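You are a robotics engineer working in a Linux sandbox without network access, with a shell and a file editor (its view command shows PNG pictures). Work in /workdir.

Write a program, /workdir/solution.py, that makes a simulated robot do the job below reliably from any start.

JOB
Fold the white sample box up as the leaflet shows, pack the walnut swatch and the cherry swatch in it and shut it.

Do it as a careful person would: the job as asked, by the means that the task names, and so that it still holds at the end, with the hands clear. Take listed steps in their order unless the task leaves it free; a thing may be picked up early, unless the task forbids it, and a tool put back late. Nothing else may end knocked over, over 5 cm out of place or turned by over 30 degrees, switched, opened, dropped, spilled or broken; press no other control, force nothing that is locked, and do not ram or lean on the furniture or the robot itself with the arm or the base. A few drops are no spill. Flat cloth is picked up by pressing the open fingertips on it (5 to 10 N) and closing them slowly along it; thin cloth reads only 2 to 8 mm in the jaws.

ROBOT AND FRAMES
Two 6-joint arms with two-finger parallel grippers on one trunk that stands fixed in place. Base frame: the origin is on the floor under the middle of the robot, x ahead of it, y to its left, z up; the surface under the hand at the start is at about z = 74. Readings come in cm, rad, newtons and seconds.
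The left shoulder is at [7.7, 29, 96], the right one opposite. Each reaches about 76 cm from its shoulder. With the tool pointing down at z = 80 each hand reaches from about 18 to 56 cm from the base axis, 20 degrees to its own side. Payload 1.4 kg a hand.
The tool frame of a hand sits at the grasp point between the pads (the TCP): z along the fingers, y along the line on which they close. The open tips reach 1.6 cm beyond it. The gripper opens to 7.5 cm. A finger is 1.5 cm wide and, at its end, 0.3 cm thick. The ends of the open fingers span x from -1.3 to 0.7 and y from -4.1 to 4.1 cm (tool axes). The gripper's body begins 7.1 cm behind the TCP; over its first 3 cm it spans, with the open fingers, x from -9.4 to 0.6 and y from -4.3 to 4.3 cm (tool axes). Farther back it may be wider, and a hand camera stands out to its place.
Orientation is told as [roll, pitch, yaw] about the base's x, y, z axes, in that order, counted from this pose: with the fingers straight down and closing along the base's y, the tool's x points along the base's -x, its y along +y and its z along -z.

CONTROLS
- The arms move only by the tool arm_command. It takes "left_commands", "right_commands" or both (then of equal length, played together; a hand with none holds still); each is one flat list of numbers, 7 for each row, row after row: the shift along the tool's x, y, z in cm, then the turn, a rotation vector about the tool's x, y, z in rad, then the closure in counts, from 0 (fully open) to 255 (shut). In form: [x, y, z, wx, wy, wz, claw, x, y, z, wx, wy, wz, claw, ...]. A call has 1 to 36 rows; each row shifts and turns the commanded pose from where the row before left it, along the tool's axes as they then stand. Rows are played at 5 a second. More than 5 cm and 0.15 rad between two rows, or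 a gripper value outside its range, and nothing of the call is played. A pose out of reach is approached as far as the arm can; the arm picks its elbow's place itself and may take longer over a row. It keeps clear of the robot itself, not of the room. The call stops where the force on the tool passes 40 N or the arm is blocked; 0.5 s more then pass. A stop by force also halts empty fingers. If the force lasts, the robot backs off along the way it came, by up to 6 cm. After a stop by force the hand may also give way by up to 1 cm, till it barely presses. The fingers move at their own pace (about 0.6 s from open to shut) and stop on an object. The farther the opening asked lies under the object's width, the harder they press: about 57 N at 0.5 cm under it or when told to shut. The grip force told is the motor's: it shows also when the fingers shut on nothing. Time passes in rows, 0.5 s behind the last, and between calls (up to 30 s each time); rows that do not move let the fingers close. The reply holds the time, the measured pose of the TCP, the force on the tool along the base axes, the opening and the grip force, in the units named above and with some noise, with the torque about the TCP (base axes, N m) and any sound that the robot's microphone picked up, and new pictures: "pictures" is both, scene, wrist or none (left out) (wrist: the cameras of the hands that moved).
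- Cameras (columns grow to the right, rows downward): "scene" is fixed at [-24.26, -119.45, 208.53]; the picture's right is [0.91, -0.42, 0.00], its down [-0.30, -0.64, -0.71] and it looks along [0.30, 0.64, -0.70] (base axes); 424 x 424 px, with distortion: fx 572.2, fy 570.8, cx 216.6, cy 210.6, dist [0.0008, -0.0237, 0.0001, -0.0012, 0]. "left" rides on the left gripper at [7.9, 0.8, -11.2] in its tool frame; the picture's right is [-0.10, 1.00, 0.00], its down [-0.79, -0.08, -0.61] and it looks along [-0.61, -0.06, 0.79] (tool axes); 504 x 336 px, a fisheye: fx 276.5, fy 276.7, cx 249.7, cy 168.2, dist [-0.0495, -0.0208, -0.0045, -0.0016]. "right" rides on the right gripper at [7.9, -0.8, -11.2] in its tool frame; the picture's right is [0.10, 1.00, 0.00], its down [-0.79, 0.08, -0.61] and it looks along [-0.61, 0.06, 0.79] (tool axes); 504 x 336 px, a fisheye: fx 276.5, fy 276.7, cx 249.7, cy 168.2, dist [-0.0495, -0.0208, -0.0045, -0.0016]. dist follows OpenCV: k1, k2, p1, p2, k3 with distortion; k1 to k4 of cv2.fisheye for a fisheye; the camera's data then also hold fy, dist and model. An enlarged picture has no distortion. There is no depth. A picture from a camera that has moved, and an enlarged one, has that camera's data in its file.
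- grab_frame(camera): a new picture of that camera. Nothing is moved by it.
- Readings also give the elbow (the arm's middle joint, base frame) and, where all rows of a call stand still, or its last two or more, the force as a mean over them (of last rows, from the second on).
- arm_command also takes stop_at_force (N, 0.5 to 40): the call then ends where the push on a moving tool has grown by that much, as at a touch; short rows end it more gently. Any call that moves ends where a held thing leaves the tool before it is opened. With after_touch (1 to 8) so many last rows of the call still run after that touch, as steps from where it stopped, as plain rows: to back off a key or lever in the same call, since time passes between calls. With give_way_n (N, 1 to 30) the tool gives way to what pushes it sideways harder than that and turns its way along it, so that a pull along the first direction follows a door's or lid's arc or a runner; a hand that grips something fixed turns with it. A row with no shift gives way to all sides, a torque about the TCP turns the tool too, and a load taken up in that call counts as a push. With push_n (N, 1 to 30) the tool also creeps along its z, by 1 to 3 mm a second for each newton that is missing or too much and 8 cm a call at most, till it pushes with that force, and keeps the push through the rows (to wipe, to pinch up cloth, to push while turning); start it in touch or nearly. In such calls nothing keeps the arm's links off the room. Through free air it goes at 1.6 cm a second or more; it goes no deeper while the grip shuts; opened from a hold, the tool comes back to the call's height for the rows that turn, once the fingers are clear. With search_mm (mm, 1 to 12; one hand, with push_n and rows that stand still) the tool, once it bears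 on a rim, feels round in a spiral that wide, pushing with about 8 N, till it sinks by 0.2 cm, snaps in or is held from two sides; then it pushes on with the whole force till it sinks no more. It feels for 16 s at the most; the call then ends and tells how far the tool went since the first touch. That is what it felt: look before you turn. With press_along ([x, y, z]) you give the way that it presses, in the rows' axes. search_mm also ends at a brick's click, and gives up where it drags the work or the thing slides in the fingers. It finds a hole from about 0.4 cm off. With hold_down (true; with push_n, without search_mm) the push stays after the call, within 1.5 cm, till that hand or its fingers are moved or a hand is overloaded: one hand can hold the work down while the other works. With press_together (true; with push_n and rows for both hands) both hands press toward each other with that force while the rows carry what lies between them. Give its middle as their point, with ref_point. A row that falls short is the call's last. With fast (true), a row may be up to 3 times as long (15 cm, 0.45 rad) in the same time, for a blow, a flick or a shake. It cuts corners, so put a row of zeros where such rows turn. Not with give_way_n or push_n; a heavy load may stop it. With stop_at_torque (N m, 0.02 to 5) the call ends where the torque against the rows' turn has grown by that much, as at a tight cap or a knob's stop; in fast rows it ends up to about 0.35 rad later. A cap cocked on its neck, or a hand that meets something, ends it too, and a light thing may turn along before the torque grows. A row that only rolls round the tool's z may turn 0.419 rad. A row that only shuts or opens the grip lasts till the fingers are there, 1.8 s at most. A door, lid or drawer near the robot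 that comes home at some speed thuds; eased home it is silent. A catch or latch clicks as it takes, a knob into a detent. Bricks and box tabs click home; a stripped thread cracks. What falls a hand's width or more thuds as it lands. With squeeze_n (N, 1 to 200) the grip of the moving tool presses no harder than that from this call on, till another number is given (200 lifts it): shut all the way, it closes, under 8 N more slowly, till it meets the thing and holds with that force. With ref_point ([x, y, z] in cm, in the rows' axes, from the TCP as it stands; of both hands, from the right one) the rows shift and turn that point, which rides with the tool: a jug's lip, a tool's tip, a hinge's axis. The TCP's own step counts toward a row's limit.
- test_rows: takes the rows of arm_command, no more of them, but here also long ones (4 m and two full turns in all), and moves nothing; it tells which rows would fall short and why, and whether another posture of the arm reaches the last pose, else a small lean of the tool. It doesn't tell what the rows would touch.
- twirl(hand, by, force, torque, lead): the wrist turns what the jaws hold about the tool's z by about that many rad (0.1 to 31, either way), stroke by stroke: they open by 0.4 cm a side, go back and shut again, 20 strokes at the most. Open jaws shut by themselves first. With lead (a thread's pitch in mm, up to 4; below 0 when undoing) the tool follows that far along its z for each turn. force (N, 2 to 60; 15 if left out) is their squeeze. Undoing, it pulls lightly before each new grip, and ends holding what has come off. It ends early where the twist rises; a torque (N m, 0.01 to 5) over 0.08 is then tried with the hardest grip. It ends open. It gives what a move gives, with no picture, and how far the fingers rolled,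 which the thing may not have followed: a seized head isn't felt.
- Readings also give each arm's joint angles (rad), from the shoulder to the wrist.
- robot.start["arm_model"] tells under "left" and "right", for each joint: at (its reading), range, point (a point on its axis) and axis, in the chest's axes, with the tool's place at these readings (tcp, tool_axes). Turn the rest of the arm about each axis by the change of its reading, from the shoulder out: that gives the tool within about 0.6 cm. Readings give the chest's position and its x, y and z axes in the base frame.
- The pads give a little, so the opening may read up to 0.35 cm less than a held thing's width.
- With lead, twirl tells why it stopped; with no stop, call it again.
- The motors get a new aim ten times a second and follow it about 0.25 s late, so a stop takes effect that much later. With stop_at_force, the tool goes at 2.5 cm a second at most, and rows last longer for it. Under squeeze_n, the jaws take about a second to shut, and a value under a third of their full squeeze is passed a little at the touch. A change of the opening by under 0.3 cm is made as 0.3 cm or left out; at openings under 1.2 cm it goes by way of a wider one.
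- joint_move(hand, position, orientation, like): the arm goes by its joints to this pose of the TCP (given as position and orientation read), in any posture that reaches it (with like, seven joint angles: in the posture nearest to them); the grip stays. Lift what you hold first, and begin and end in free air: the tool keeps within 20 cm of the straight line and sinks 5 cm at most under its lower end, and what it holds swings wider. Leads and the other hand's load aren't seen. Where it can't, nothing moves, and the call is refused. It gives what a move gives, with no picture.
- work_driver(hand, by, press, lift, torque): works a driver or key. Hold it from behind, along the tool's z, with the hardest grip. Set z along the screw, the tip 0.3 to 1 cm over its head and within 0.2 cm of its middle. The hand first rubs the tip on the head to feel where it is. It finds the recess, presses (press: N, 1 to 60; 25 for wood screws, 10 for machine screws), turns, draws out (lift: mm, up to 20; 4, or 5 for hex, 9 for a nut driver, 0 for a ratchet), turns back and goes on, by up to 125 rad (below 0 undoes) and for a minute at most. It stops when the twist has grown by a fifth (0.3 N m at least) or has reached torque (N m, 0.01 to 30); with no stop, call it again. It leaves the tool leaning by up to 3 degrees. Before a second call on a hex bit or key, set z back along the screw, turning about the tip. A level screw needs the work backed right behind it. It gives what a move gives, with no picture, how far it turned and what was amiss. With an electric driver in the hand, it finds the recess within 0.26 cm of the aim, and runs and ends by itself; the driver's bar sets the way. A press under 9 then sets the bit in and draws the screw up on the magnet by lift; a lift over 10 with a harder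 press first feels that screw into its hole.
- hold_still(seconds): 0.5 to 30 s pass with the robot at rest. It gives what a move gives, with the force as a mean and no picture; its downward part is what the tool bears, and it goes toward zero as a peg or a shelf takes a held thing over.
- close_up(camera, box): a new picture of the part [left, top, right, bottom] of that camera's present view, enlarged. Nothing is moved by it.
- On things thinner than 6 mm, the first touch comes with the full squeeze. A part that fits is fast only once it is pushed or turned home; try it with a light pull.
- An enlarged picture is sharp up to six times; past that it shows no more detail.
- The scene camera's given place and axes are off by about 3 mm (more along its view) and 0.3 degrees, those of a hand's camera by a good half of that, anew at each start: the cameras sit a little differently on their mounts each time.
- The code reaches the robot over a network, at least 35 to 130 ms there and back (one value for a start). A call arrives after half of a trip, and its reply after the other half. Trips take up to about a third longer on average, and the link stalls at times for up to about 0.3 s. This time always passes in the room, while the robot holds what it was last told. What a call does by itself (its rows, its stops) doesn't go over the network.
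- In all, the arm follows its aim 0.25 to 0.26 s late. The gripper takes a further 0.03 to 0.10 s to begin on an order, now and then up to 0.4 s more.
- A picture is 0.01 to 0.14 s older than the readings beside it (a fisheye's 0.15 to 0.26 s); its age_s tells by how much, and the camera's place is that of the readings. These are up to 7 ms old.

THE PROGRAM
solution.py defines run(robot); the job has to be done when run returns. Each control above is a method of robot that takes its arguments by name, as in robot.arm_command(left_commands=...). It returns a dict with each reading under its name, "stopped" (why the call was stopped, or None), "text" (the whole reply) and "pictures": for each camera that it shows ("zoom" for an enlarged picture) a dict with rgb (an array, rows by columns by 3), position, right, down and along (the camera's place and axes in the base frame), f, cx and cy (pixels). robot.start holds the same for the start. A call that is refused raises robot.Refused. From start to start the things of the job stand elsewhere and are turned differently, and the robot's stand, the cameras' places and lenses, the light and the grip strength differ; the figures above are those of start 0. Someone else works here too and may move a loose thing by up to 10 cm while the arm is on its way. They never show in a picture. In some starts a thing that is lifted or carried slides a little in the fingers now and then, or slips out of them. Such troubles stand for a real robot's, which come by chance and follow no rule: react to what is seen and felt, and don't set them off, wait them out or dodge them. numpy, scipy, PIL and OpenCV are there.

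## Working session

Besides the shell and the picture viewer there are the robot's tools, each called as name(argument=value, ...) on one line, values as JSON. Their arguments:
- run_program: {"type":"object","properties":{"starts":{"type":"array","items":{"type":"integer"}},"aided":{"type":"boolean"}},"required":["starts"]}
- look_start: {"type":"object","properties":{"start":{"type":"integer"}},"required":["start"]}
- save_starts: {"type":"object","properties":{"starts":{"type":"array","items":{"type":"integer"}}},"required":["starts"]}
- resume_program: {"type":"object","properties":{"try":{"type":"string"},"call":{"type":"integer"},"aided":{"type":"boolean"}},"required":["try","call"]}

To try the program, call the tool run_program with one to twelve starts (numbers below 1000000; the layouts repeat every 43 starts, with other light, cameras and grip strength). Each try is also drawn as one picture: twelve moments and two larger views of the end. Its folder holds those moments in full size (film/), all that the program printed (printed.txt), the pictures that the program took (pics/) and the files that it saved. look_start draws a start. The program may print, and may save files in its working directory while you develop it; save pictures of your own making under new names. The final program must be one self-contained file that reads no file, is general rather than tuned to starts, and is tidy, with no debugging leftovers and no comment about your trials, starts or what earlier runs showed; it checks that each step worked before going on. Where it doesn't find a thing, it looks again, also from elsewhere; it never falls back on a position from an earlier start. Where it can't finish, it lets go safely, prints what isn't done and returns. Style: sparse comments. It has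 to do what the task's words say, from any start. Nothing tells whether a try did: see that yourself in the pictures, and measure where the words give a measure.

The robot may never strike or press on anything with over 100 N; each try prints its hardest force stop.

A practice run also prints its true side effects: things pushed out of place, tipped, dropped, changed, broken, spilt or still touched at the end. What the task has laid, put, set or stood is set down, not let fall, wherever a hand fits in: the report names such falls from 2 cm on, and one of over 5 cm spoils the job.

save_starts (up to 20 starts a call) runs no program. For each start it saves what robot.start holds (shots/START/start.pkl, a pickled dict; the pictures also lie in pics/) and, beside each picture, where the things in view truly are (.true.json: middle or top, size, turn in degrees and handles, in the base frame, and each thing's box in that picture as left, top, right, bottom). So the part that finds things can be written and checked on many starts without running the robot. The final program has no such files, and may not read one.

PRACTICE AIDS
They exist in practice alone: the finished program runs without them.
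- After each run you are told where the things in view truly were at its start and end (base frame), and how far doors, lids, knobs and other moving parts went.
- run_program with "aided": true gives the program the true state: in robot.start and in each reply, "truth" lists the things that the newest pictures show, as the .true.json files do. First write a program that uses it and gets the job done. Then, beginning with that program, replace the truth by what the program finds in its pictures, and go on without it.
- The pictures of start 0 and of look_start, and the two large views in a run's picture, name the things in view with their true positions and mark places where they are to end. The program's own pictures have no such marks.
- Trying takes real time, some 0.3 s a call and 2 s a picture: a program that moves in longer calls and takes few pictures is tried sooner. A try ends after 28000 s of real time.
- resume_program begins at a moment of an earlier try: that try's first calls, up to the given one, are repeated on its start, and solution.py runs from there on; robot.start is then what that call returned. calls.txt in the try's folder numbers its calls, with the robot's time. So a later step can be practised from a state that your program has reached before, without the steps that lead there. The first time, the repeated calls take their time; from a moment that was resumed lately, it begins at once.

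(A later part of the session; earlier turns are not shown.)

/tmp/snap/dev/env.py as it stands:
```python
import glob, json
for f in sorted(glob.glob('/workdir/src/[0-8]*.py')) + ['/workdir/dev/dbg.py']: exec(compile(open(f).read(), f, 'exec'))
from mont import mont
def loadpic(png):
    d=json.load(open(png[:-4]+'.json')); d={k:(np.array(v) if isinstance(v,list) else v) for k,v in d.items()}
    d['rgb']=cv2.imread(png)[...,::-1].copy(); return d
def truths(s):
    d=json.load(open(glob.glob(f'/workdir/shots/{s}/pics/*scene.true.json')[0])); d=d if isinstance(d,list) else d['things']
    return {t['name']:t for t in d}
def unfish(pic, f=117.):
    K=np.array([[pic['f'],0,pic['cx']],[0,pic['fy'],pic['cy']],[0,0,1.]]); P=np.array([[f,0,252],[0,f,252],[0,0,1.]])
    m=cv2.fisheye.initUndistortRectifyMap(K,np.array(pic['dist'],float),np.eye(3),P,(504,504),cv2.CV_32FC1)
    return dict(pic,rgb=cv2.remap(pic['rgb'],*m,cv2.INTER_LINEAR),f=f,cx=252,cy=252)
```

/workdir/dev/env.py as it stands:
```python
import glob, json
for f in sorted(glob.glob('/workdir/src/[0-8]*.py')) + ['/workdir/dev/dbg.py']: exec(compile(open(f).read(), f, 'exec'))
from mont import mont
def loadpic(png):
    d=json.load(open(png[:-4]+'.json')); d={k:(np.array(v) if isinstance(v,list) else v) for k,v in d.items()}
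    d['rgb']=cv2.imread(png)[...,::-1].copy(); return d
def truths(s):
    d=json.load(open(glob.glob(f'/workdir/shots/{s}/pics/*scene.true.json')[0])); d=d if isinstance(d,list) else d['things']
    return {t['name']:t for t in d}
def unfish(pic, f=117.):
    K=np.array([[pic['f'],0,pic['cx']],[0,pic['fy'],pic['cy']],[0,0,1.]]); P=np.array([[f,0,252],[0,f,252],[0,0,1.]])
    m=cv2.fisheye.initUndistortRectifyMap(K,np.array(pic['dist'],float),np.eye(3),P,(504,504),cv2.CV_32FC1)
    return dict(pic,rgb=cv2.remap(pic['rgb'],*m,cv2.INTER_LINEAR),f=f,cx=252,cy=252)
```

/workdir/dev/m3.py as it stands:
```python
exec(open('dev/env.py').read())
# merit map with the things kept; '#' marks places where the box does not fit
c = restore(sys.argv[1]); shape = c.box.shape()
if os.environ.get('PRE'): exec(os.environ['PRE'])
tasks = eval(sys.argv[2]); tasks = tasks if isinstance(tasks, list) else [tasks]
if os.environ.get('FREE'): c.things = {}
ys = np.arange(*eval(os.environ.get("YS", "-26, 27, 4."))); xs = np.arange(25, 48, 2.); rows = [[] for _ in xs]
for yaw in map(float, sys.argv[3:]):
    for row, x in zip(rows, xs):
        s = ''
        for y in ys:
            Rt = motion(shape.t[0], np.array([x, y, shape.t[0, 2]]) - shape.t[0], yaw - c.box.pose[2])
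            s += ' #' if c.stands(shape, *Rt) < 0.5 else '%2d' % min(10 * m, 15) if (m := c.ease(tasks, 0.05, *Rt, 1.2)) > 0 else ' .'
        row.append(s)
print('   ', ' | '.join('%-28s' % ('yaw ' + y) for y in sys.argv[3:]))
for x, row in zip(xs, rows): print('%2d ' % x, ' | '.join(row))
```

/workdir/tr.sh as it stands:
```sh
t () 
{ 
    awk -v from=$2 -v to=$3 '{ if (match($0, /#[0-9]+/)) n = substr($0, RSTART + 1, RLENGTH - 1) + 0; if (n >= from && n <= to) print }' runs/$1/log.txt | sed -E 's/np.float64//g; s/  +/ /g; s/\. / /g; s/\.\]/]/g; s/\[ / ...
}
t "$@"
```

```bash
cd /workdir && bash tr.sh 075_start11 410 570 170 | head -130
```

```text
 #410 NARROW FFE [87] true [84] eye [-13 -15 20] 638/91 645/95 649/91 646/94
== front (real 1205 s, cpu 92 s)
#410 CARRY_OVER front wall: right (0, -1, 0) merit 1.50 help (('base', 0, 5.5), 25, 0.0, 270, 35, -90)
 #412 look l 150/107 err(-0.8 -0.3 -1) NFE=90/87 FFE=87/84
 #413 l at [-0.1 5.3 0.9] lag [0.1 0.1 0.1] F [0 0 -1] ff [0 0 0] w0.0 (41.8, 8.6, -27.0)
 #416 look r 217/19 err(-0.7 -0.2 -1) NFE=90/87
 #417 r at [-0.2 -18.9 -0.1] lag [0.2 0.4 0.1] F [-1 2 -3] ff [0 0 0] w4.4 (41.8, 8.6, -27.0)
 #418 r at [0 -18.6 0.1] lag [0 0.1 -0.1] F [0 2 -1] ff [0 0 0] w4.4 (41.8, 8.6, -27.0)
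 #420 r at [0 -16.3 2.5] lag [0 -0.2 0 ] F [0 3 2] ff [0 3 1] w4.5 front=8 top=8 inner=24 (41.8, 8.6, -27.0)
 #421 r at [0.1 -15.4 4.1] lag [-0.1 -0.4 0 ] F [0 2 3] ff [0 3 1] w4.5 front=17 top=10 inner=28 (41.8, 8.6, -27.0)
 #422 r at [0.1 -14 5.8] lag [-0.1 -0.4 0.1] F [0 1 4] ff [0 2 1] w4.5 front=31 inner=26 (41.8, 8.6, -27.0)
 #423 r at [0.1 -12.4 7 ] lag [-0.1 0.2 0 ] F [0 4 -3] ff [0 3 -1] w4.5 NS=91 front=45 top=9 (41.8, 8.6, -27.0)
 #424 r at [-0.1 -9.7 7.4] lag [0.1 0.1 0.1] F [0 4 -3] ff [0 2 -1] w4.5 NFE=88 front=66 inner=24 FS=84 FFE=86 (41.8, 8.6, -27.0)
 #425 r at [-0.2 -7.2 7.1] lag [0.2 -0.1 0.1] F [0 2 -2] ff [0 2 -2] w4.4 NFE=90 front=89 top=6 inner=20 FFE=90 (41.8, 8.6, -27.0)
 #426 r at [-0.1 -5.9 6.3] lag [0.1 0 0.2] F [0 6 -6] ff [0 5 -5] w4.5 NFE=111 front=91 top=27 inner=32 FFE=102 (41.8, 8.6, -27.0)
 #427 r at [-0.1 -5.6 5.7] lag [0.1 0.1 -0.1] F [0 4 -9] ff [0 3 -7] w4.4 top=46 (41.8, 8.6, -27.0)
 #428 r at [0 -5.4 5.3] lag [0 0 -0.7] F [0 3 -12] ff [0 0 -7] w4.4 NFE=110 top=58 (41.8, 8.6, -27.0)
 #429 r at [0 -5.4 5.2] lag [0 0 -0.6] F [-1 4 -13] ff [0 0 -7] w4.4 (41.8, 8.6, -27.0)
 #430 r at [-0.1 -5.4 5.2] lag [0.1 0 -0.6] F [0 3 -12] ff [0 0 -7] w4.4 NFE=109 top=59 (41.8, 8.6, -27.0)
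 #436 NARROW front [50 32 15] true [50 30 15] eye [-4 -16 29] 1013/85 567/254* 564/283*
#436 = t=718 front=50 top=30 inner=15 FS=84 FFE=90 FBE=90 NS=90 NFE=91 NBE=88 (41.8, 8.6, 74.1, -27.0, 0) | est err(-0.6 -0.0 -1) 
#436 ROLL_OVER front wall: right (0, -1, 0) merit 1.22 help (('base', 0, 5.5), 25, 0.0, 45, 20, -55)
 #438 look l 290/14 err(-0.6 -0.3 -1) 
 #439 l at [-0.3 5.7 0.8] lag [0.1 0.1 0.2] F [1 -1 -1] ff [0 0 0] w0.0 NFE=91 front=50 top=30 inner=15 FFE=90 (41.8, 8.6, -27.0)
 #442 look r 269/22 err(-0.5 -0.1 -1) 
 #443 r at [-0.3 -13 7.7] lag [0.3 0.3 0.1] F [0 1 -1] ff [0 0 0] w5.9 (41.8, 8.6, -27.0)
 #444 r at [0 -12.6 7.8] lag [0 -0.1 -0.1] F [0 1 -0] ff [0 0 0] w5.9 (41.8, 8.6, -27.0)
 #445 r at [0.5 -7.7 8.1] lag [-0.5 -0.5 0 ] F [0 1 -2] ff [0 1 -1] w5.9 front=72 top=36 inner=16 (41.8, 8.6, -27.0)
 #446 r at [0.5 -4.9 6.8] lag [-0.5 -0.1 0 ] F [-1 1 -4] ff [0 1 -3] w5.9 front=86 top=47 inner=22 (41.8, 8.6, -27.0)
 #447 r at [0.3 -4.2 4.9] lag [-0.3 0.1 0.3] F [-1 0 -5] ff [0 0 -5] w5.5 front=88 top=65 inner=30 FFE=94 (41.8, 8.6, -27.0)
 #448 r at [0.3 -4.1 3.9] lag [-0.3 -0.2 0.1] F [-1 0 -5] ff [0 0 -5] w4.6 front=91 top=76 inner=32 FS=88 (41.8, 8.6, -27.0)
 #449 r at [0.2 -4.1 3.2] lag [-0.2 -0.5 -0.1] F [-1 0 -4] ff [0 1 -5] w4.3 top=85 FS=89 (41.8, 8.6, -27.0)
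 #450 r at [0.2 -4.7 2.8] lag [-0.2 -0.6 -0.4] F [-1 2 -5] ff [0 2 -4] w3.6 top=94 FS=90 (41.8, 8.6, -27.0)
 #451 r at [0.2 -8.3 1 ] lag [-0.2 0 0.5] F [0 1 -8] ff [0 2 -9] w3.3 top=98 inner=47 FFE=92 (41.8, 8.6, -27.0)
 !! #452 arm_command stopped in row 1 (right hand): the force on the tool passed its limit at 40 N (the readings are from after the stop); the commanded pose is now the m
#452 TROUBLE Trouble('an arm was stopped') t=741 front=90 top=97 inner=50 FS=90 FFE=91 FBE=90 NS=90 NFE=91 NBE=88 (41.8, 8.6, 74.2, -28.0, 0)
 #462 NARROW front [54 49 61] true [52 56 26] eye [-5 -16 28] 529/48 89/536* 113/843* 122/890*
#462 = t=756 front=52 top=56 inner=26 FS=85 FFE=89 FBE=89 NS=90 NFE=89 NBE=88 (41.1, 10.2, 74.1, -19.0, 0) | est err(-0.2 -0.6 -1) top=49/56 inner=61/26
#462 ROLL_OVER front wall: right (2.2, -1, 0) merit 1.01 help (('base', 0, 5.5), 25, 0.0, 45, 20, -55)
 #464 look l 185/13 err(-0.6 -0.4 -0) top=49/56 inner=61/26
 #465 l at [0.3 5.5 0.9] lag [0.1 -0.1 0.1] F [1 -1 -2] ff [0 0 0] w0.0 NFE=89 front=52 top=56 inner=26 FS=85 FFE=89 (41.1, 10.2, -19.0)
 #468 look r 189/30 err(-0.6 -0.2 -0) top=49/56 inner=61/26
 #469 r at [2 -12.3 2.9] lag [0.2 0.2 -0.2] F [-1 1 -2] ff [0 0 0] w7.5 (41.1, 10.2, -19.0)
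 #470 r at [2.2 -12.1 2.5] lag [0 -0.1 0.2] F [0 1 -0] ff [0 0 0] w7.5 (41.1, 10.2, -19.0)
 #471 r at [2.6 -10 3.1] lag [-0.4 -0.2 -0.2] F [0 1 -2] ff [0 1 1] w7.5 front=59 (41.1, 10.2, -19.0)
 #472 r at [2.5 -8.9 3.6] lag [-0.3 -0.6 -0.3] F [-1 2 -0] ff [0 2 1] w7.5 front=75 (41.1, 10.2, -19.0)
 #473 r at [2.5 -8.5 3.7] lag [-0.3 -0.4 -0.2] F [-1 3 -1] ff [0 3 0] w7.5 front=82 (41.1, 10.2, -19.0)
 #474 r at [2.5 -7.9 3.7] lag [-0.3 -0.3 -0.2] F [-1 4 -2] ff [0 4 -0] w7.5 NFE=91 front=90 FFE=94 (41.1, 10.2, -19.0)
 #475 r at [2.4 -4.7 4 ] lag [-0.2 0.1 -0.8] F [-1 3 -9] ff [0 1 -5] w4.6 front=73 top=32 inner=84 FFE=87 (41.1, 10.2, -18.0)
 #476 r at [2.4 -4.9 3.7] lag [-0.2 -0.4 -1.3] F [-1 4 -10] ff [0 2 -4] w4.2 front=77 top=0 inner=116 FS=87 (41.1, 10.2, -18.0)
 #477 r at [2.3 -8.4 3.1] lag [-0.1 0.1 -1.5] F [-1 3 -17] ff [0 2 -9] w4.2 front=78 top=3 inner=119 FS=89 FFE=89 (41.1, 10.2, -18.0)
 !! #478 arm_command stopped in row 1 (right hand): the held thing left the tool; the commanded pose is now the measured one
 #480 r at [2.3 -8.2 0.1] lag [-0.1 -0.1 0.2] F [0 2 -15] ff [0 2 -12] w3.3 NFE=90 front=87 top=44 inner=104 (41.0, 10.1, -19.0)
 #481 r at [2.2 -8.3 0.1] lag [0 0 0.4] F [0 2 -1] ff [0 2 0] w3.3 (41.0, 10.1, -19.0)
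 #493 NARROW front [49 47 60] true [52 31 67] eye [-2 -5 29] 466/5 484/17 275/94* 346/320*
#493 = t=799 front=52 top=31 inner=67 FS=85 FFE=89 FBE=89 NS=91 NFE=90 NBE=88 (41.0, 10.2, 74.1, -19.0, 0) | est err(-0.3 -0.1 -0) top=47/31 inner=60/67
#493 ROLL_OVER front wall: right (-2.2, -1, 0) merit 1.15 help (('base', 0, 5.5), 25, 0.0, 45, 20, -55)
 #495 look l 217/7 err(-0.6 -0.4 -0) front=48/52 top=46/31 inner=59/67
 #496 l at [-0.1 5.8 0.7] lag [0.3 0 0.3] F [0 -1 -1] ff [0 0 0] w0.0 front=52 top=31 inner=67 FS=85 (41.0, 10.2, -19.0)
 #499 look r 201/46 err(-0.5 0.1 0) front=48/52 top=45/31 inner=58/67
 #500 r at [-2.3 -12.5 2.6] lag [0.1 0 -0.2] F [-1 1 -3] ff [0 0 0] w7.5 (41.0, 10.2, -19.0)
 #501 r at [-2.1 -10.3 2.6] lag [-0.1 -0.2 0 ] F [0 1 -1] ff [0 1 1] w7.5 front=59 (41.0, 10.2, -19.0)
 #502 r at [-2 -9.4 3.2] lag [-0.2 -0.3 0 ] F [0 2 -1] ff [0 2 1] w7.5 front=75 (41.0, 10.2, -19.0)
 #503 r at [-2 -8.9 3.3] lag [-0.2 0 0.1] F [0 3 -1] ff [0 3 1] w7.5 front=83 (41.0, 10.2, -19.0)
 #504 r at [-2 -8.5 3.4] lag [-0.2 0.3 0.2] F [0 4 -2] ff [0 4 -0] w7.5 NFE=91 front=91 FFE=91 (41.0, 10.2, -19.0)
 #505 r at [-2.2 -4.9 2.6] lag [0 0.3 0.5] F [0 2 -5] ff [0 1 -5] w4.2 front=77 inner=94 FS=90 FFE=89 (41.0, 10.2, -19.0)
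 #506 r at [-2.1 -5.2 2.4] lag [-0.1 -0.1 0 ] F [0 2 -5] ff [0 2 -4] w3.9 NFE=89 front=81 top=6 inner=120 (41.0, 10.2, -19.0)
 !! #507 arm_command stopped in row 1 (right hand): the held thing left the tool; the commanded pose is now the measured one
 #509 r at [-2 -8.9 0 ] lag [-0.2 0.6 1.5] F [0 2 -5] ff [0 2 -9] w3.5 front=85 top=41 inner=100 (40.9, 9.9, -19.0)
 #510 r at [-2.1 -8.8 0.1] lag [-0.1 0.5 0.3] F [0 2 -9] ff [0 2 -12] w3.5 front=88 FS=86 (40.9, 9.9, -19.0)
 #511 r at [-2.1 -8.8 0.3] lag [-0.1 0.4 0.2] F [0 3 1] ff [0 2 0] w3.4 inner=101 (40.9, 9.9, -19.0)
 #523 NARROW front [49 48 61] true [52 31 69] eye [-2 -5 29] 496/7 496/7 272/71* 358/256*
#523 = t=841 front=52 top=31 inner=69 FS=85 FFE=89 FBE=89 NS=91 NFE=90 NBE=88 (40.9, 9.9, 74.1, -19.0, 0) | est err(-0.4 0.0 0) top=48/31 inner=61/69
#523 MOVE [40.49 9.91 -18.86] -> [41 10 -15]
 #523 slide [0.51 0.09 0 ] 4
 #525 look l 184/14 err(-0.5 -0.0 -0) top=48/31 inner=61/69
 #526 l at [4.6 23 0.6] lag [0.3 0.1 0.4] F [0 0 -1] ff [0 0 0] w0.0 front=52 top=31 inner=69 (40.9, 9.9, -19.0)
 #527 l at [5.3 23.3 1.4] lag [-0.4 -0.2 -0.4] F [0 0 1] ff [0 0 0] w0.0 (40.9, 9.9, -19.0)
 #528 l at [4.6 22.8 0.6] lag [0.3 0.3 0.4] F [0 0 1] ff [0 0 0] w0.0 (40.9, 9.9, -19.0)
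 #529 l at [5.1 23.2 1.3] lag [-0.3 -0.1 -0.3] F [0 0 1] ff [0 0 0] w0.0 (40.9, 9.9, -19.0)
 #532 look r 135/23 err(-0.6 0.1 -0) top=48/31 inner=61/69
 #533 r at [-4.7 -4.3 1.1] lag [-0.1 0.3 -0.1] F [0 0 -1] ff [0 0 0] w0.0 (40.9, 9.9, -19.0)
 #535 l at [4.1 23.3 0.1] lag [-0.1 0.3 0.2] F [-3 2 -5] ff [-3 1 -8] w0.0 (41.0, 10.0, -18.0)
 #535 r at [-4.3 -4.1 0.2] lag [0.3 0 0.1] F [3 0 -7] ff [3 0 -8] w0.0 (41.0, 10.0, -18.0)
 #537 look r 125/28 err(-0.5 -0.0 -0) top=47/31 inner=61/69
#537 = t=863 front=52 top=31 inner=69 FS=85 FFE=89 FBE=89 NS=91 NFE=90 NBE=88 (41.0, 10.0, 74.2, -18.0, 0) | est err(-0.5 -0.0 -0) top=47/31 inner=61/69
#537 ROLL_OVER front wall: right (0, -1, 14) merit 1.15 help (('base', 0, 5.5), 25, 0.0, 45, 20, -55)
 #540 look l 236/13 err(-0.6 -0.3 -0) front=48/52 top=46/31 inner=59/69
 #541 l at [-0.3 5.8 0.8] lag [0.2 0 0.2] F [0 -1 -1] ff [0 0 0] w0.0 (41.0, 10.0, -18.0)
 #544 look r 253/22 err(-0.4 0.1 -0) top=45/31 inner=59/69
 #545 r at [-0.1 -12.6 2.2] lag [0.1 0.2 0.2] F [0 1 -2] ff [0 0 0] w7.5 (41.0, 10.0, -18.0)
 #546 r at [-0.1 -12.6 2.3] lag [0.1 0.1 0.2] F [0 -1 2] ff [0 0 0] w7.5 (41.0, 10.0, -18.0)
 #547 r at [0 -12.6 2.3] lag [0 0.2 0.1] F [0 0 2] ff [0 0 0] w7.5 (41.0, 10.0, -18.0)
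 #548 r at [0 -12.4 2.5] lag [0 0 -0] F [0 0 2] ff [0 0 0] w7.5 (41.0, 10.0, -18.0)
 #549 r at [0.3 -10.1 3.2] lag [-0.3 -0.4 -0.6] F [0 1 -1] ff [0 1 1] w7.5 front=64 (41.0, 10.0, -18.0)
 #550 r at [0.3 -9 3.6] lag [-0.3 -0.7 -0.4] F [-1 1 1] ff [0 2 1] w7.5 front=82 (41.0, 10.0, -18.0)
 #551 r at [0.2 -8.7 3.7] lag [-0.2 -0.3 -0.2] F [0 2 0] ff [0 3 1] w7.5 front=86 (41.0, 10.0, -18.0)
 #552 r at [0.3 -8.4 3.7] lag [-0.3 0.2 -0.1] F [0 4 -2] ff [0 4 -0] w7.5 NFE=92 front=91 FFE=91 (41.0, 10.0, -18.0)
 #553 r at [-0.3 -4.4 2.6] lag [0.3 -0.2 0.5] F [0 0 -3] ff [0 1 -5] w4.2 front=85 top=43 inner=87 FFE=89 (41.0, 10.0, -18.0)
 #554 r at [-0.2 -5.1 2.3] lag [0.2 -0.1 0.1] F [0 1 -2] ff [0 2 -4] w3.4 front=87 top=46 inner=94 (41.0, 10.0, -18.0)
 #555 r at [-0.3 -8.5 0.6] lag [0.3 0.2 1 ] F [0 1 -4] ff [0 2 -9] w3.4 top=48 inner=96 (41.0, 10.0, -18.0)
 #556 r at [-0.2 -8.5 0.1] lag [0.2 0.2 0.2] F [1 1 -8] ff [0 2 -12] w3.3 inner=99 (41.0, 10.0, -18.0)
 #557 r at [-0.2 -8.6 0.2] lag [0.2 0.3 0.3] F [1 2 5] ff [0 2 0] w3.3 (41.0, 10.0, -18.0)
 #567 NARROW front [50 47 61] true [52 31 69] eye [-2 -5 29] 472/3 462/3 269/71* 345/337*
#567 = t=911 front=52 top=31 inner=69 FS=85 FFE=89 FBE=89 NS=91 NFE=90 NBE=88 (41.0, 10.0, 74.1, -18.0, 0) | est err(-0.3 -0.0 0) top=47/31 inner=61/69
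#567 ROLL_OVER front wall: right (2.2, -1, 0) merit 1.00 help (('base', 0, 5.5), 25, 0.0, 45, 20, -55)
 #569 look l 231/8 err(-0.5 -0.2 -0) front=48/52 top=46/31 inner=60/69
 #570 l at [-0.1 5.7 0.7] lag [0.2 0 0.3] F [0 -1 -0] ff [0 0 0] w0.0 NFE=90 front=52 top=31 inner=69 (41.0, 10.0, -18.0)
```

```bash
cd /workdir && head -12 runs/075_start38/log.txt | cut -c1-220; sh lg4.sh 075_start38 0 1200 | cut -c1-200 | head -100
```

```text
== survey (real 0 s, cpu 1 s)
survey [ 27.86  11.76 -16.98] err(-0.5 -0.2 -1)  z 74.00 leaflet [49.58  7.42  7.54] 0.86 table [ 10. -51.] [83. 75.] [array([ 1.3, -0.5,  0.6, -0.1,  2. , -0.5]), array([ 0.1,  0.2,  0.2,  2.2,  0.5, -0.1])]
   true walnut swatch [23.8, -9.5, 74.8] -25.0
   true cherry swatch [37.6, -14.1, 74.8] -27.0
   true leaflet [59.6, 9.4, 87.3] -81.0
  #4 spot [ 23.02  -9.42 -25.12] 0.97 ('wal', [23.8, -9.5, 74.8], -25.0, 0)
   note [ 23.02  -9.42 -25.12] shade 0.17
  #4 spot [ 37.   -14.79 -30.32] 0.97 ('che', [37.6, -14.1, 74.8], -27.0, 0)
   note [ 37.   -14.79 -30.32] shade 0.44
#10 = t=19  (28.4, 12.0, 74.1, -16.0, 0) | est err(-0.5 -0.2 -1) 
== clear (real 73 s, cpu 15 s)
#10 CARRY [ 23.02  -9.42 -25.12] shade 0.17 -> [ 50 -37   0]
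#10 =  (28 12 -16)
#10 CARRY [ 23.02 -9.42 -25.12] shade 0.17 -> [ 50 -37 0]
#23 =  (28 12 -16)
#23 CARRY [ 37. -14.79 -30.32] shade 0.44 -> [ 50 -37 0]
 #38 look r 0/0 UNSOUND
#38 =  (28 12 -16)
#38 MOVE [ 27.75 11.55 -16.77] -> [29. 10. 0.]
#61 =  (30 11 1)
#61 PINCH_UP inner: left ('inner', 1.2, -1, -14) 1.50
#73 = inner=13 (30 10 0)
#73 PINCH_UP far side: left (0, 1, -14) 1.50
#85 = FS=12 (30 10 0)
#85 CARRY_OVER far side: right (180, -5.5, -1, 28, (12, 32)) 0.87
#117 = FS=86 FFE=-36 FBE=-36 (30 10 0)
#117 MOVE [29.27 9.51 -0.61] -> [29. -2. 75.]
#227 =  (30 0 45)
#227 MOVE [29.18 0.11 44.84] -> [29. -2. 75.]
#331 =  (31 0 47)
#331 MOVE [30.22 0.03 46.83] -> [29. -2. 75.]
#435 =  (32 0 49)
#435 PINCH_UP near side: right (-5.5, -1, -14) 0.63
#447 = NS=15 (32 0 48)
#447 CARRY_OVER near side: right (180, -5.5, -1, -14, (12, 12)) 0.70
#481 = NS=88 NFE=-21 NBE=-26 (32 0 49)
#481 MOVE [31.45 0.37 47.83] -> [31. 2. 0.]
#525 = NS=83 (32 2 2)
#525 TURN_EAR far back ear: left (-1, 26) 1.50
#552 = FBE=87 (32 2 2)
#552 TURN_EAR far front ear: right (-1, 26) 1.50
#578 = FFE=86 (32 2 2)
#578 MOVE [31.24 1.7 1.04] -> [37. 2. 15.]
#613 =  (38 2 13)
#613 TURN_EAR near front ear: right (1, 24) 0.91
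#639 = NFE=87 (38 2 13)
#639 MOVE [36.77 1.68 12.74] -> [35. 26. 12.74]
#660 MOVE [35.06 25.75 9.58] -> [ 35. 26. -22.5]
#701 =  (36 26 -20)
#701 TURN_EAR near back ear: left (1, 24) 0.51
#729 = NS=87 NBE=88 (36 26 -20)
#744 MOVE [ 35.42 25.61 -20.17] -> [ 35.42 25.61 -10.09]
#768 MOVE [ 35.41 25.63 -11.23] -> [35. 18. 0.]
#791 =  (36 18 -2)
#791 CARRY_OVER front wall: right (-2.2, -1, 0) 1.27
 #793 look l 147/125 UNSOUND
#822 = FFE=90 front=51 top=33 (36 18 -2)
#822 ROLL_OVER front wall: right (2.2, -1, 14) 1.50
 !! #838 stopped in row 2 (right hand): the held thing left the tool; the commanded pose is now the measured o
 !! #849 stopped in row 3 (right hand): the held thing left the tool; the commanded pose is now the measured o
#858 =  (36 19 -5)
#858 ROLL_OVER front wall: right (2.2, -1, 14) 1.50
 !! #876 stopped in row 3 (right hand): the held thing left the tool; the commanded pose is now the measured o
#897 = top=20 (37 22 -2) |inner=23/12 top=10/20
#897 ROLL_OVER front wall: right (-2.2, -1, 14) 1.07
#926 = inner=100 front=90 top=79 (37 22 -2)
#926 LOCK front wall: left (0, -1, 14) 1.42
 !! #934 heard: click, click
#946 = inner=85 FS=90 top=94 (37 22 -2)
#946 MOVE [36.61 21.32 -2.31] -> [35. -2. 15.]
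#974 =  (35 -1 13)
#974 PINCH_UP tuck: left ('tuck', 5.5, 1, 0) 1.50
#986 = tuck=16 (35 -1 13)
#986 CARRY_OVER tuck: left ('tuck', 108, 3, 1, 0, (12, 32)) 1.09
#1014 = tuck=52 (35 -1 13)
#1014 MOVE [34.63 -1.3 12.22] -> [37. -2. 15.]
#1021 =  (37 -2 14)
#1021 PINCH_UP far wing: left (19.3, 1, 0) 0.53
#1032 = FW=15 (37 -2 14)
#1032 MOVE [36.57 -2.12 12.94] -> [37. 2. 15.]
#1047 =  (38 2 14)
#1047 CARRY_OVER far wing: left (180, 24.5, -1, -14, (12, 32)) 0.47
#1078 = FW=92 (38 2 15)
#1078 MOVE [37.25 1.79 13.79] -> [ 31. -14. -15.]
#1127 =  (32 -14 -11)
#1127 =  (32 -14 -11)
#1127 =  (32 -14 -11)
#1127 =  (32 -14 -11)
#1127 =  (32 -14 -11)
#1127 =  (32 -14 -11)
#1127 =  (32 -14 -11)
GAVE UP in wings the near wing is out of reach  (32 -14 -11)
END  (32 -14 -11)
```

View /workdir/runs/075_start38/film.png

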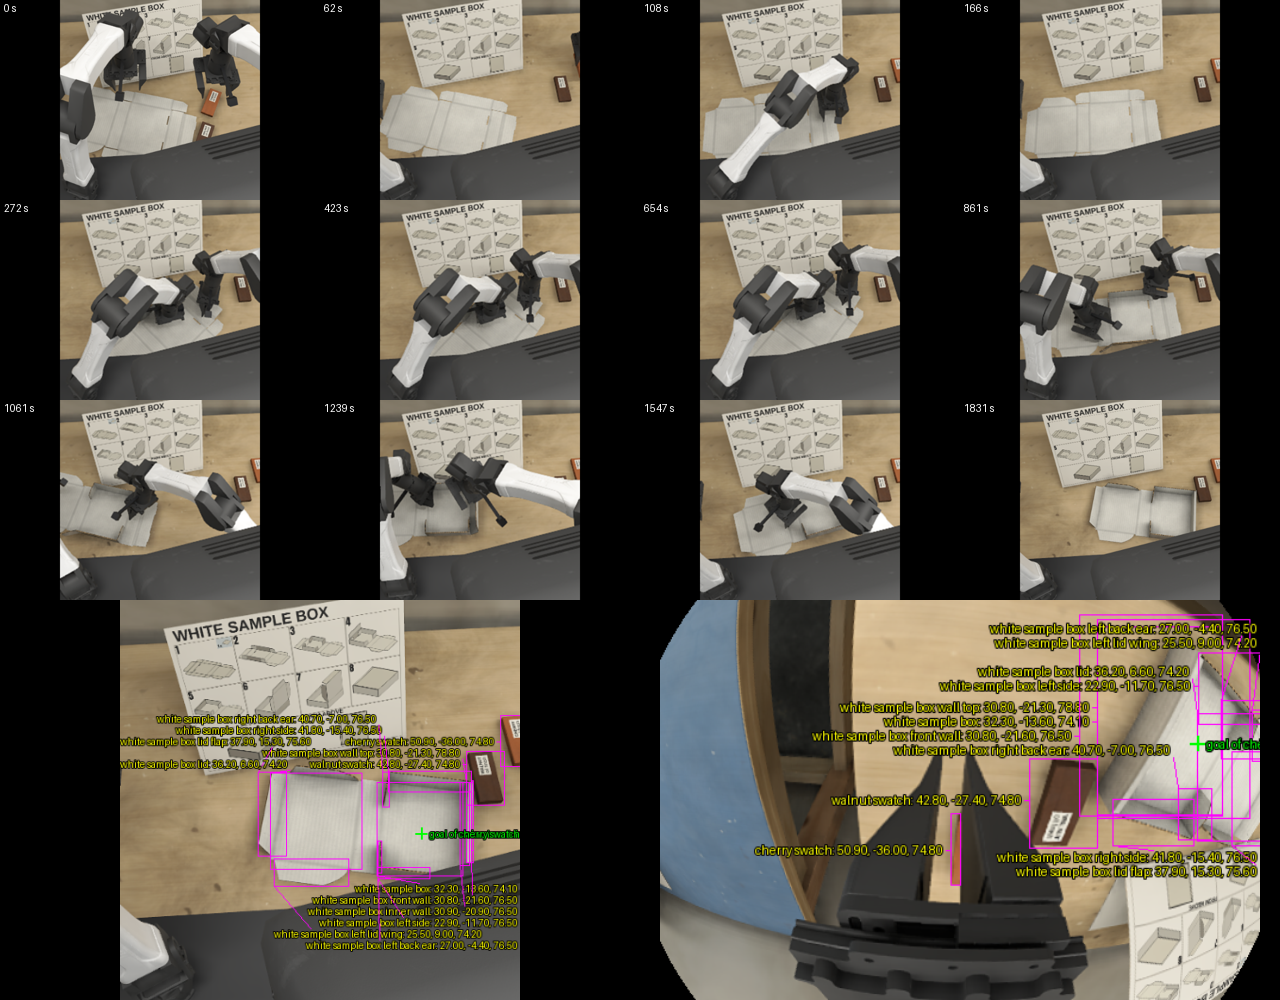

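```bash
cd /workdir && bash tr.sh 075_start38 822 926 150 | grep -v " look " | head -60; grep -E "slide|look" runs/075_start38/log.txt | sed -n '12,40p' | cut -c1-120;  bash tr.sh 075_start38 180 215 150 | head -30
```

```text
 #822 NARROW front [52 31 16] true [51 33 14] eye [-12 -17 25] 856/144 543/301* 546/323*
#822 = t=1235 front=51 top=33 inner=14 FS=85 FFE=90 FBE=86 NS=86 NFE=89 NBE=87 (36.1, 18.2, 74.1, -2.0, 0) | est err(-0.5 -0.4 -1) 
#822 ROLL_OVER front wall: right (2.2, -1, 14) merit 1.50 help (('base', 0, 5.5), 25, 0.0, 315, 35, -90)
 #825 l at [-0.2 5.8 0.9] lag [0.1 -0.2 0.1] F [0 -2 -3] ff [0 0 0] w0.0 FFE=90 inner=14 top=33 front=51 NFE=89 (36.1, 18.2, -2.0)
 #829 r at [1.9 -12.5 7.4] lag [0.3 0.2 0.5] F [0 0 1] ff [0 0 0] w6.0 (36.1, 18.2, -2.0)
 #830 r at [2.2 -12.3 7.9] lag [0 -0.1 0.1] F [-1 -2 4] ff [0 0 0] w6.0 (36.1, 18.2, -2.0)
 #831 r at [2.1 -7.3 8.2] lag [0.1 -0.8 -0.2] F [0 -2 2] ff [0 1 -1] w6.0 (36.1, 18.2, -2.0)
 #832 r at [1.7 -5.7 6 ] lag [0.5 0.6 0.9] F [0 -1 1] ff [0 1 -3] w6.0 (36.1, 18.2, -2.0)
 #833 r at [1.5 -6.2 3.1] lag [0.7 2.1 2.1] F [0 -1 1] ff [0 0 -5] w5.4 (36.1, 18.2, -2.0)
 #834 r at [1.6 -6 3.1] lag [0.6 1.8 1 ] F [0 1 -0] ff [0 0 -5] w4.6 front=55 (36.1, 18.2, -2.0)
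 #835 r at [1.9 -4.8 2.4] lag [0.3 0.2 0.7] F [0 1 -0] ff [0 1 -5] w4.2 front=73 (36.1, 18.2, -2.0)
 #836 r at [1.9 -5 2.1] lag [0.3 -0.2 0.3] F [0 2 0] ff [0 2 -4] w3.4 inner=13 top=30 front=79 (36.1, 18.2, -2.0)
 #837 r at [2 -8.3 0.7] lag [0.2 0 0.8] F [0 1 -3] ff [0 2 -9] w3.4 inner=14 top=32 front=83 (36.1, 18.2, -2.0)
 !! #838 arm_command stopped in row 2 (right hand): the held thing left the tool; the commanded pose is now the measured one
 #840 r at [2 -8.2 0.2] lag [0.2 -0.1 0.2] F [1 2 -9] ff [0 2 -12] w3.4 inner=17 top=40 front=79 (36.3, 19.0, -5.0)
 #841 r at [2 -8.1 0.4] lag [0.2 -0.2 0.1] F [1 1 5] ff [0 2 0] w3.4 inner=13 top=34 front=83 (36.3, 19.0, -5.0)
 !! #849 arm_command stopped in row 3 (right hand): the held thing left the tool; the commanded pose is now the measured one
 #858 NARROW front [51 32 16] true [51 33 14] eye [1 -6 29] 462/47 467/41 425/49* 427/51*
#858 = t=1288 front=51 top=33 inner=14 FS=85 FFE=90 FBE=86 NS=86 NFE=89 NBE=87 (36.4, 19.3, 74.2, -5.0, 0) | est err(-0.4 -0.7 -0) 
#858 ROLL_OVER front wall: right (2.2, -1, 14) merit 1.50 help (('base', 0, 5.5), 25, 0.0, 315, 35, -90)
 #861 l at [-0.2 5.3 0.8] lag [0.3 -0.1 0.2] F [0 -1 -2] ff [0 0 0] w0.0 top=33 front=51 (36.4, 19.3, -5.0)
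 #865 r at [2.1 -12.4 7.7] lag [0.1 0 0.2] F [0 1 -2] ff [0 0 0] w6.1 (36.4, 19.3, -5.0)
 #866 r at [2.2 -12.5 7.6] lag [0 0.1 0.2] F [0 -1 3] ff [0 0 0] w6.1 (36.4, 19.3, -5.0)
 #867 r at [2.2 -12.4 7.8] lag [0 0.1 0.1] F [0 -1 3] ff [0 0 0] w6.1 (36.4, 19.3, -5.0)
 #868 r at [2.3 -7.2 8.7] lag [-0.1 -0.8 -0.7] F [0 0 -0] ff [0 1 -1] w6.1 (36.4, 19.3, -5.0)
 #869 r at [1.9 -5.6 6 ] lag [0.3 0.6 0.9] F [0 0 -1] ff [0 1 -3] w6.1 (36.4, 19.3, -5.0)
 #870 r at [1.4 -6.2 3.2] lag [0.8 2.1 2.1] F [0 0 -1] ff [0 0 -5] w5.5 (36.4, 19.3, -5.0)
 #871 r at [1.6 -5.9 3 ] lag [0.6 1.6 1.1] F [0 2 -2] ff [0 0 -5] w4.6 front=56 (36.4, 19.3, -5.0)
 #872 r at [2 -5 2.6] lag [0.2 0.4 0.5] F [0 2 -2] ff [0 1 -5] w4.2 front=72 (36.4, 19.3, -5.0)
 #873 r at [2.1 -5.1 2.3] lag [0.1 -0.2 0.1] F [0 2 -1] ff [0 2 -4] w3.6 top=31 front=80 (36.4, 19.3, -5.0)
 #874 r at [2.2 -8.2 0.5] lag [0 -0.1 1 ] F [0 1 -4] ff [0 2 -9] w3.6 inner=15 top=34 front=84 (36.4, 19.3, -5.0)
 #875 r at [2.3 -8.1 0.6] lag [-0.1 -0.2 -0.2] F [0 2 -9] ff [0 2 -12] w3.5 inner=16 front=85 (36.4, 19.3, -5.0)
 !! #876 arm_command stopped in row 3 (right hand): the held thing left the tool; the commanded pose is now the measured one
 #878 r at [2.4 -7.3 1.7] lag [-0.2 -1 -1.3] F [0 1 -0] ff [0 2 0] w3.3 inner=13 top=30 front=75 (36.4, 21.1, -3.0)
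 #890 NARROW front [56 47 69] true [51 20 12] eye [1 -5 29] 308/114 302/169 217/110 213/122
 #893 NARROW front [52 49 4] true [51 20 12] eye [0 13 21] 261/183 258/199 253/213 206/201*
 #897 NARROW front [52 10 23] true [51 20 12] eye [-6 -23 26] 873/92 800/88 856/93 626/67*
#897 = t=1361 front=51 top=20 inner=12 FS=87 FFE=90 FBE=86 NS=86 NFE=89 NBE=87 (36.9, 21.8, 74.1, -2.0, 0) | est err(-0.1 -0.8 -1) inner=23/12 top=10/
#897 ROLL_OVER front wall: right (-2.2, -1, 14) merit 1.07 help (('base', 0, 5.5), 25, 0.0, 315, 35, -90)
 #900 l at [0 5.2 0.9] lag [0.2 0.1 0.1] F [0 0 -0] ff [0 0 0] w0.0 top=20 front=51 FS=87 (36.9, 21.8, -2.0)
 #904 r at [-2.4 -13.5 7.3] lag [0.2 0.1 0.1] F [0 0 -1] ff [0 0 0] w6.0 (36.9, 21.8, -2.0)
 #905 r at [-2.1 -13.2 7.6] lag [-0.1 -0.1 -0.2] F [0 0 -0] ff [0 0 0] w6.0 (36.9, 21.8, -2.0)
 #906 r at [-2.3 -13.3 7.4] lag [0.1 -0.1 0 ] F [0 0 -0] ff [0 0 0] w6.0 (36.9, 21.8, -2.0)
 #907 r at [-1.8 -9 8.4] lag [-0.4 -0.1 -0.1] F [0 0 -1] ff [0 1 -1] w6.0 inner=14 top=25 front=68 (36.9, 21.8, -2.0)
 #908 r at [-1.8 -5 7.1] lag [-0.4 0 -0.2] F [0 1 -3] ff [0 1 -3] w6.0 inner=20 top=40 front=87 (36.9, 21.8, -2.0)
 #909 r at [-1.9 -4.2 5 ] lag [-0.3 0.1 0.3] F [-1 0 -5] ff [0 0 -5] w5.5 inner=30 top=63 front=89 NFE=91 (36.9, 21.8, -2.0)
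 #910 r at [-1.9 -4.2 3.8] lag [-0.3 0 0.3] F [-1 0 -6] ff [0 0 -5] w4.6 FFE=93 inner=31 top=80 FS=88 NFE=93 NS=88 (36.9, 21.8, -2.0)
 #911 r at [-2 -4.1 3.3] lag [-0.2 -0.5 -0.1] F [0 1 -5] ff [0 1 -5] w4.2 FFE=94 top=84 front=91 (36.9, 21.8, -2.0)
 #912 r at [-2 -4.6 3 ] lag [-0.2 -0.7 -0.6] F [0 1 -4] ff [0 2 -4] w3.4 FFE=92 top=93 front=89 FS=90 NFE=92 NS=90 (36.9, 21.8, -2.0)
 #913 r at [-2.1 -8 1.1] lag [-0.1 -0.3 0.5] F [0 0 -8] ff [0 2 -9] w3.4 inner=43 top=98 front=91 (36.9, 21.8, -2.0)
 #914 r at [-2.2 -7.8 -0.1] lag [0 -0.5 0.5] F [1 1 -12] ff [0 2 -12] w3.4 inner=50 (36.9, 21.8, -2.0)
 #915 r at [-2.1 -8 0 ] lag [-0.1 -0.3 0.5] F [0 0 2] ff [0 2 0] w3.4 FFE=90 NFE=90 (36.9, 21.8, -2.0)
 #926 NARROW front [88 79 100] true [90 79 100] eye [1 -4 29] 240/14 199/139* 188/358* 189/365*
#926 = t=1408 front=90 top=79 inner=100 FS=89 FFE=90 FBE=86 NS=90 NFE=90 NBE=87 (36.9, 21.8, 74.1, -2.0, 0) | est err(-0.1 -0.4 -1) 
#926 LOCK front wall: left (0, -1, 14) merit 1.42 help None
  #61 look r 262/3 err(-0.8 -0.4 -1) 
  #64 look l 233/11 err(-1.1 -0.5 -1) 
  #76 look l 284/5 err(-0.8 -0.2 -0) 
  #88 look l 196/13 err(-0.8 -0.4 -1) 
  #92 look r 266/6 err(-0.7 -0.4 -1) 
  #117 slide [ -0.27 -11.51   0.  ] 76
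  #120 look l 243/32 err(-0.6 -0.2 -1) 
  #124 look r 119/5 err(-0.7 -0.2 -0) 
  #133 look r 122/4 err(-1.1 -0.5 0) 
  #133 slide [ 0.69 -5.82  0.  ] 50
  #136 look l 139/24 err(-0.9 -0.3 -1) 
  #140 look r 128/8 err(-0.9 -0.3 -0) 
  #147 look r 138/11 err(-0.9 -0.5 0) 
  #147 slide [ 0.33 -3.    0.  ] 35
  #150 look l 131/39 err(-0.9 -0.2 -0) 
  #154 look r 134/9 err(-0.9 -0.4 0) 
  #161 look r 136/8 err(-1.0 -0.4 0) 
  #161 slide [ 0.46 -2.27  0.  ] 31
  #164 look l 131/38 err(-0.9 -0.2 -0) 
  #168 look r 135/14 err(-0.7 -0.1 -0) 
  #174 look r 130/13 err(-1.0 -0.5 -0) 
  #174 slide [ 0.29 -2.24  0.  ] 30
  #177 look l 139/31 err(-0.9 -0.2 -1) 
  #181 look r 136/12 err(-0.8 -0.3 -1) 
  #187 look r 128/13 err(-0.7 -0.5 -1) 
  #187 slide [ 0.04 -2.1   0.  ] 31
  #190 look l 134/36 err(-0.9 -0.2 -1) 
  #194 look r 133/13 err(-0.7 -0.2 -1) 
  #201 look r 132/16 err(-0.8 -0.3 -1) 
 #181 look r 136/12 err(-0.8 -0.3 -1) 
 #182 r at [-5.3 -10.7 0.9] lag [0.1 0.2 0.1] F [0 0 -1] ff [0 0 0] w0.0 (29.7, 0.7, 45.0)
 #184 l at [4.1 4.3 0.3] lag [-0.6 -0.1 0 ] F [-4 1 -8] ff [-3 1 -8] w0.0 (29.7, 0.7, 45.0)
 #184 r at [-5.4 -11.1 0.1] lag [1.5 -0.6 0.2] F [3 -3 -7] ff [2 -2 -8] w0.0 (29.7, 0.7, 45.0)
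 #185 l at [3.1 4.3 0.3] lag [-0.8 0 0 ] F [-6 0 -7] ff [-3 0 -8] w0.0 (29.7, 0.6, 45.0)
 #185 r at [-4 -12.2 0.1] lag [1.5 -0.4 0.2] F [5 -3 -7] ff [3 -2 -8] w0.0 (29.7, 0.6, 45.0)
 #187 look r 128/13 err(-0.7 -0.5 -1) 
 #187 slide [0.04 -2.1 0 ] 31
 #190 look l 134/36 err(-0.9 -0.2 -1) 
 #191 l at [4.7 3.8 1.2] lag [0.2 0 -0.2] F [0 0 -3] ff [0 0 0] w0.0 (29.7, 0.6, 45.0)
 #194 look r 133/13 err(-0.7 -0.2 -1) 
 #195 r at [-5.5 -10.5 0.8] lag [0.3 -0.2 0.2] F [0 0 -0] ff [0 0 0] w0.0 (29.7, 0.6, 45.0)
 #196 r at [-5.1 -10.8 1 ] lag [-0.1 0 0 ] F [0 -1 4] ff [0 0 0] w0.0 (29.7, 0.6, 45.0)
 #198 l at [4.4 4.2 0.3] lag [-0.8 -0.1 0 ] F [-4 0 -7] ff [-3 1 -8] w0.0 (29.7, 0.6, 45.0)
 #198 r at [-5 -11.5 0.1] lag [1.1 -0.3 0.2] F [3 -3 -6] ff [2 -2 -8] w0.0 (29.7, 0.6, 45.0)
 #199 l at [3.4 4.3 0.2] lag [-1.1 -0.1 0.1] F [-6 0 -7] ff [-3 0 -8] w0.0 (29.7, 0.6, 45.0)
 #199 r at [-4 -12.4 0.1] lag [1.5 -0.3 0.2] F [4 -3 -6] ff [3 -2 -8] w0.0 (29.7, 0.6, 45.0)
 #201 look r 132/16 err(-0.8 -0.3 -1) 
 #201 slide [0.09 -2.31 0 ] 31
 #204 look l 137/31 err(-0.9 -0.2 -1) 
 #205 l at [4.9 4.2 1 ] lag [0 -0.3 0 ] F [0 0 -2] ff [0 0 0] w0.0 (29.7, 0.6, 45.0)
 #208 look r 136/11 err(-0.7 -0.2 -1) 
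 #209 r at [-5.2 -10.3 0.9] lag [0.2 -0.2 0.1] F [0 0 -1] ff [0 0 0] w0.0 (29.7, 0.6, 45.0)
 #211 l at [4.4 4.2 0.2] lag [-0.6 0 0.1] F [-4 0 -6] ff [-3 1 -8] w0.0 (29.7, 0.6, 45.0)
 #211 r at [-5 -11 0.1] lag [1.3 -0.7 0.2] F [3 -3 -7] ff [2 -2 -8] w0.0 (29.7, 0.6, 45.0)
 #212 l at [2.9 4.1 0.2] lag [-0.4 0.2 0.1] F [-5 0 -6] ff [-3 0 -8] w0.0 (29.9, 0.6, 45.0)
 #212 r at [-3.8 -12.2 0.1] lag [1.4 -0.4 0.2] F [4 -4 -7] ff [3 -2 -8] w0.0 (29.9, 0.6, 45.0)
 #214 look r 128/12 err(-0.9 -0.4 -0) 
 #214 slide [0.04 -2.11 0 ] 30
```

```bash
cd /workdir && export OMP_NUM_THREADS=1 OPENBLAS_NUM_THREADS=1; ls runs/075_start38/st | tr '\n' ' '; sed -i 's/xs = np.arange(25, 48, 2.)/xs = np.arange(*eval(os.environ.get("XS", "25, 48, 2.")))/' dev/m3.py
for t in "nipping(shape,'near wing')" "sweeping(shape.folded({'near wing':14}),'near wing',180)" ; do echo "$t"; PRE="c.things={'leaflet':c.things['leaflet']}" XS="29,42,1." YS="-38,-5,4." python3 - runs/075_start38/st/1127.pkl "$t" -45 -37 -30 -22 -15 -10 -5 < dev/m3.py | sed 's/          |/|/g'; done
```

```text
10.pkl 1014.pkl 1021.pkl 1032.pkl 1047.pkl 1078.pkl 1127.pkl 117.pkl 227.pkl 23.pkl 331.pkl 38.pkl 435.pkl 447.pkl 481.pkl 525.pkl 552.pkl 578.pkl 61.pkl 613.pkl 639.pkl 701.pkl 729.pkl 73.pkl 791.pkl 822.pkl 85.pkl 858.pkl 897.pkl 926.pkl 946.pkl 974.pkl 986.pkl nipping(shape,'near wing')
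    yaw -45            | yaw -37            | yaw -30            | yaw -22            | yaw -15            | yaw -10            | yaw -5                      
29   # # # # # # # # # |  # # # # # # # # # |  # # # # # # # # # |  # # # # # # # # # |  # # # # # # # # # |  . . . . . . . . . |  . . . . . . . . .
30   # # # # # # # # # |  # # # # # # # # # |  # # # # # # # # # |  6 6 6 6 6 6 9 # # |  . . . . . . . . . |  . . . . . . . . . |  . . . . . . . . .
31  12 # # # # # # # # | 12 # # # # # # # # | 12 # # # # # # # # | 1212121212 # # # # |  . . . . . . 3 . . |  . . . . . . . . . |  . . . . . . . . .
32  12 # # # # # # # # | 12 # # # # # # # # | 12 # # # # # # # # | 121212 # # # # # # |  2 2 3 3 3 1 6 5 # |  . . . . . . . . . |  . . . . . . . . .
33  12 # # # # # # # # | 12 # # # # # # # # | 12 # # # # # # # # | 12 # # # # # # # # |  6 6 6 6 6 5 # # # |  . . . . . . 0 . . |  . . . . . . . . .
34  12 # # # # # # # # | 12 # # # # # # # # | 12 # # # # # # # # | 12 # # # # # # # # | 11121212 # # # # # |  . . . . . . . . # |  . . . . . . . . .
35  12 # # # # # # # # | 12 # # # # # # # # |  # # # # # # # # # |  # # # # # # # # # | 1212 # # # # # # # |  4 4 5 5 6 3 # # # |  . . . . . . . . .
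36   # # # # # # # # # |  # # # # # # # # # |  # # # # # # # # # |  # # # # # # # # # |  # # # # # # # # # |  9101112 # # # # # |  . . . . . . . . #
37   # # # # # # # # # |  # # # # # # # # # |  # # # # # # # # # |  # # # # # # # # # |  # # # # # # # # # | 1212 # # # # # # # |  3 4 4 4 4 . # # #
38   # # # # # # # # # |  # # # # # # # # # |  # # # # # # # # # |  # # # # # # # # # |  # # # # # # # # # |  # # # # # # # # # |  8101111 # # # # #
39   # # # # # # # # # |  # # # # # # # # # |  # # # # # # # # # |  # # # # # # # # # |  # # # # # # # # # |  # # # # # # # # # | 121212 # # # # # #
40   # # # # # # # # # |  # # # # # # # # # |  # # # # # # # # # |  # # # # # # # # # |  # # # # # # # # # |  # # # # # # # # # | 12 # # # # # # # #
41   # # # # # # # # # |  # # # # # # # # # |  # # # # # # # # # |  # # # # # # # # # |  # # # # # # # # # |  # # # # # # # # # |  # # # # # # # # #
sweeping(shape.folded({'near wing':14}),'near wing',180)
    yaw -45            | yaw -37            | yaw -30            | yaw -22            | yaw -15            | yaw -10            | yaw -5                      
29   # # # # # # # # # |  # # # # # # # # # |  # # # # # # # # # |  # # # # # # # # # |  # # # # # # # # # |  . . . . . . . . . |  . . . . . . . . .
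30   # # # # # # # # # |  # # # # # # # # # |  # # # # # # # # # |  2 2 2 6111012 # # |  . . . . . . . . . |  . . . . . . . . . |  . . . . . . . . .
31   9 # # # # # # # # |  7 # # # # # # # # |  3 # # # # # # # # |  4 6 7 811 # # # # |  . . . . 1 4 4 4 4 |  . . . . . . . . . |  . . . . . . . . .
32  10 # # # # # # # # |  7 # # # # # # # # |  3 # # # # # # # # |  5 6 7 # # # # # # |  . . . . 310 810 # |  . . . . . . . . . |  . . . . . . . . .
33  11 # # # # # # # # |  7 # # # # # # # # |  3 # # # # # # # # |  5 # # # # # # # # |  1 1 1 1 511 # # # |  . . . . . 0 0 0 0 |  . . . . . . . . .
34   4 # # # # # # # # |  7 # # # # # # # # |  7 # # # # # # # # |  1 # # # # # # # # |  3 4 7 7 # # # # # |  . . . . . 3 6 6 # |  . . . . . . . . .
35   . # # # # # # # # |  7 # # # # # # # # |  # # # # # # # # # |  # # # # # # # # # |  3 5 # # # # # # # |  1 1 1 1 1 5 # # # |  . . . . . . . . .
36   # # # # # # # # # |  # # # # # # # # # |  # # # # # # # # # |  # # # # # # # # # |  # # # # # # # # # |  3 4 6 7 # # # # # |  . . . . . . 4 4 #
37   # # # # # # # # # |  # # # # # # # # # |  # # # # # # # # # |  # # # # # # # # # |  # # # # # # # # # |  3 3 # # # # # # # |  1 1 1 . . . # # #
38   # # # # # # # # # |  # # # # # # # # # |  # # # # # # # # # |  # # # # # # # # # |  # # # # # # # # # |  # # # # # # # # # |  3 3 . . # # # # #
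39   # # # # # # # # # |  # # # # # # # # # |  # # # # # # # # # |  # # # # # # # # # |  # # # # # # # # # |  # # # # # # # # # |  . . . # # # # # #
40   # # # # # # # # # |  # # # # # # # # # |  # # # # # # # # # |  # # # # # # # # # |  # # # # # # # # # |  # # # # # # # # # |  . # # # # # # # #
41   # # # # # # # # # |  # # # # # # # # # |  # # # # # # # # # |  # # # # # # # # # |  # # # # # # # # # |  # # # # # # # # # |  # # # # # # # # #
```

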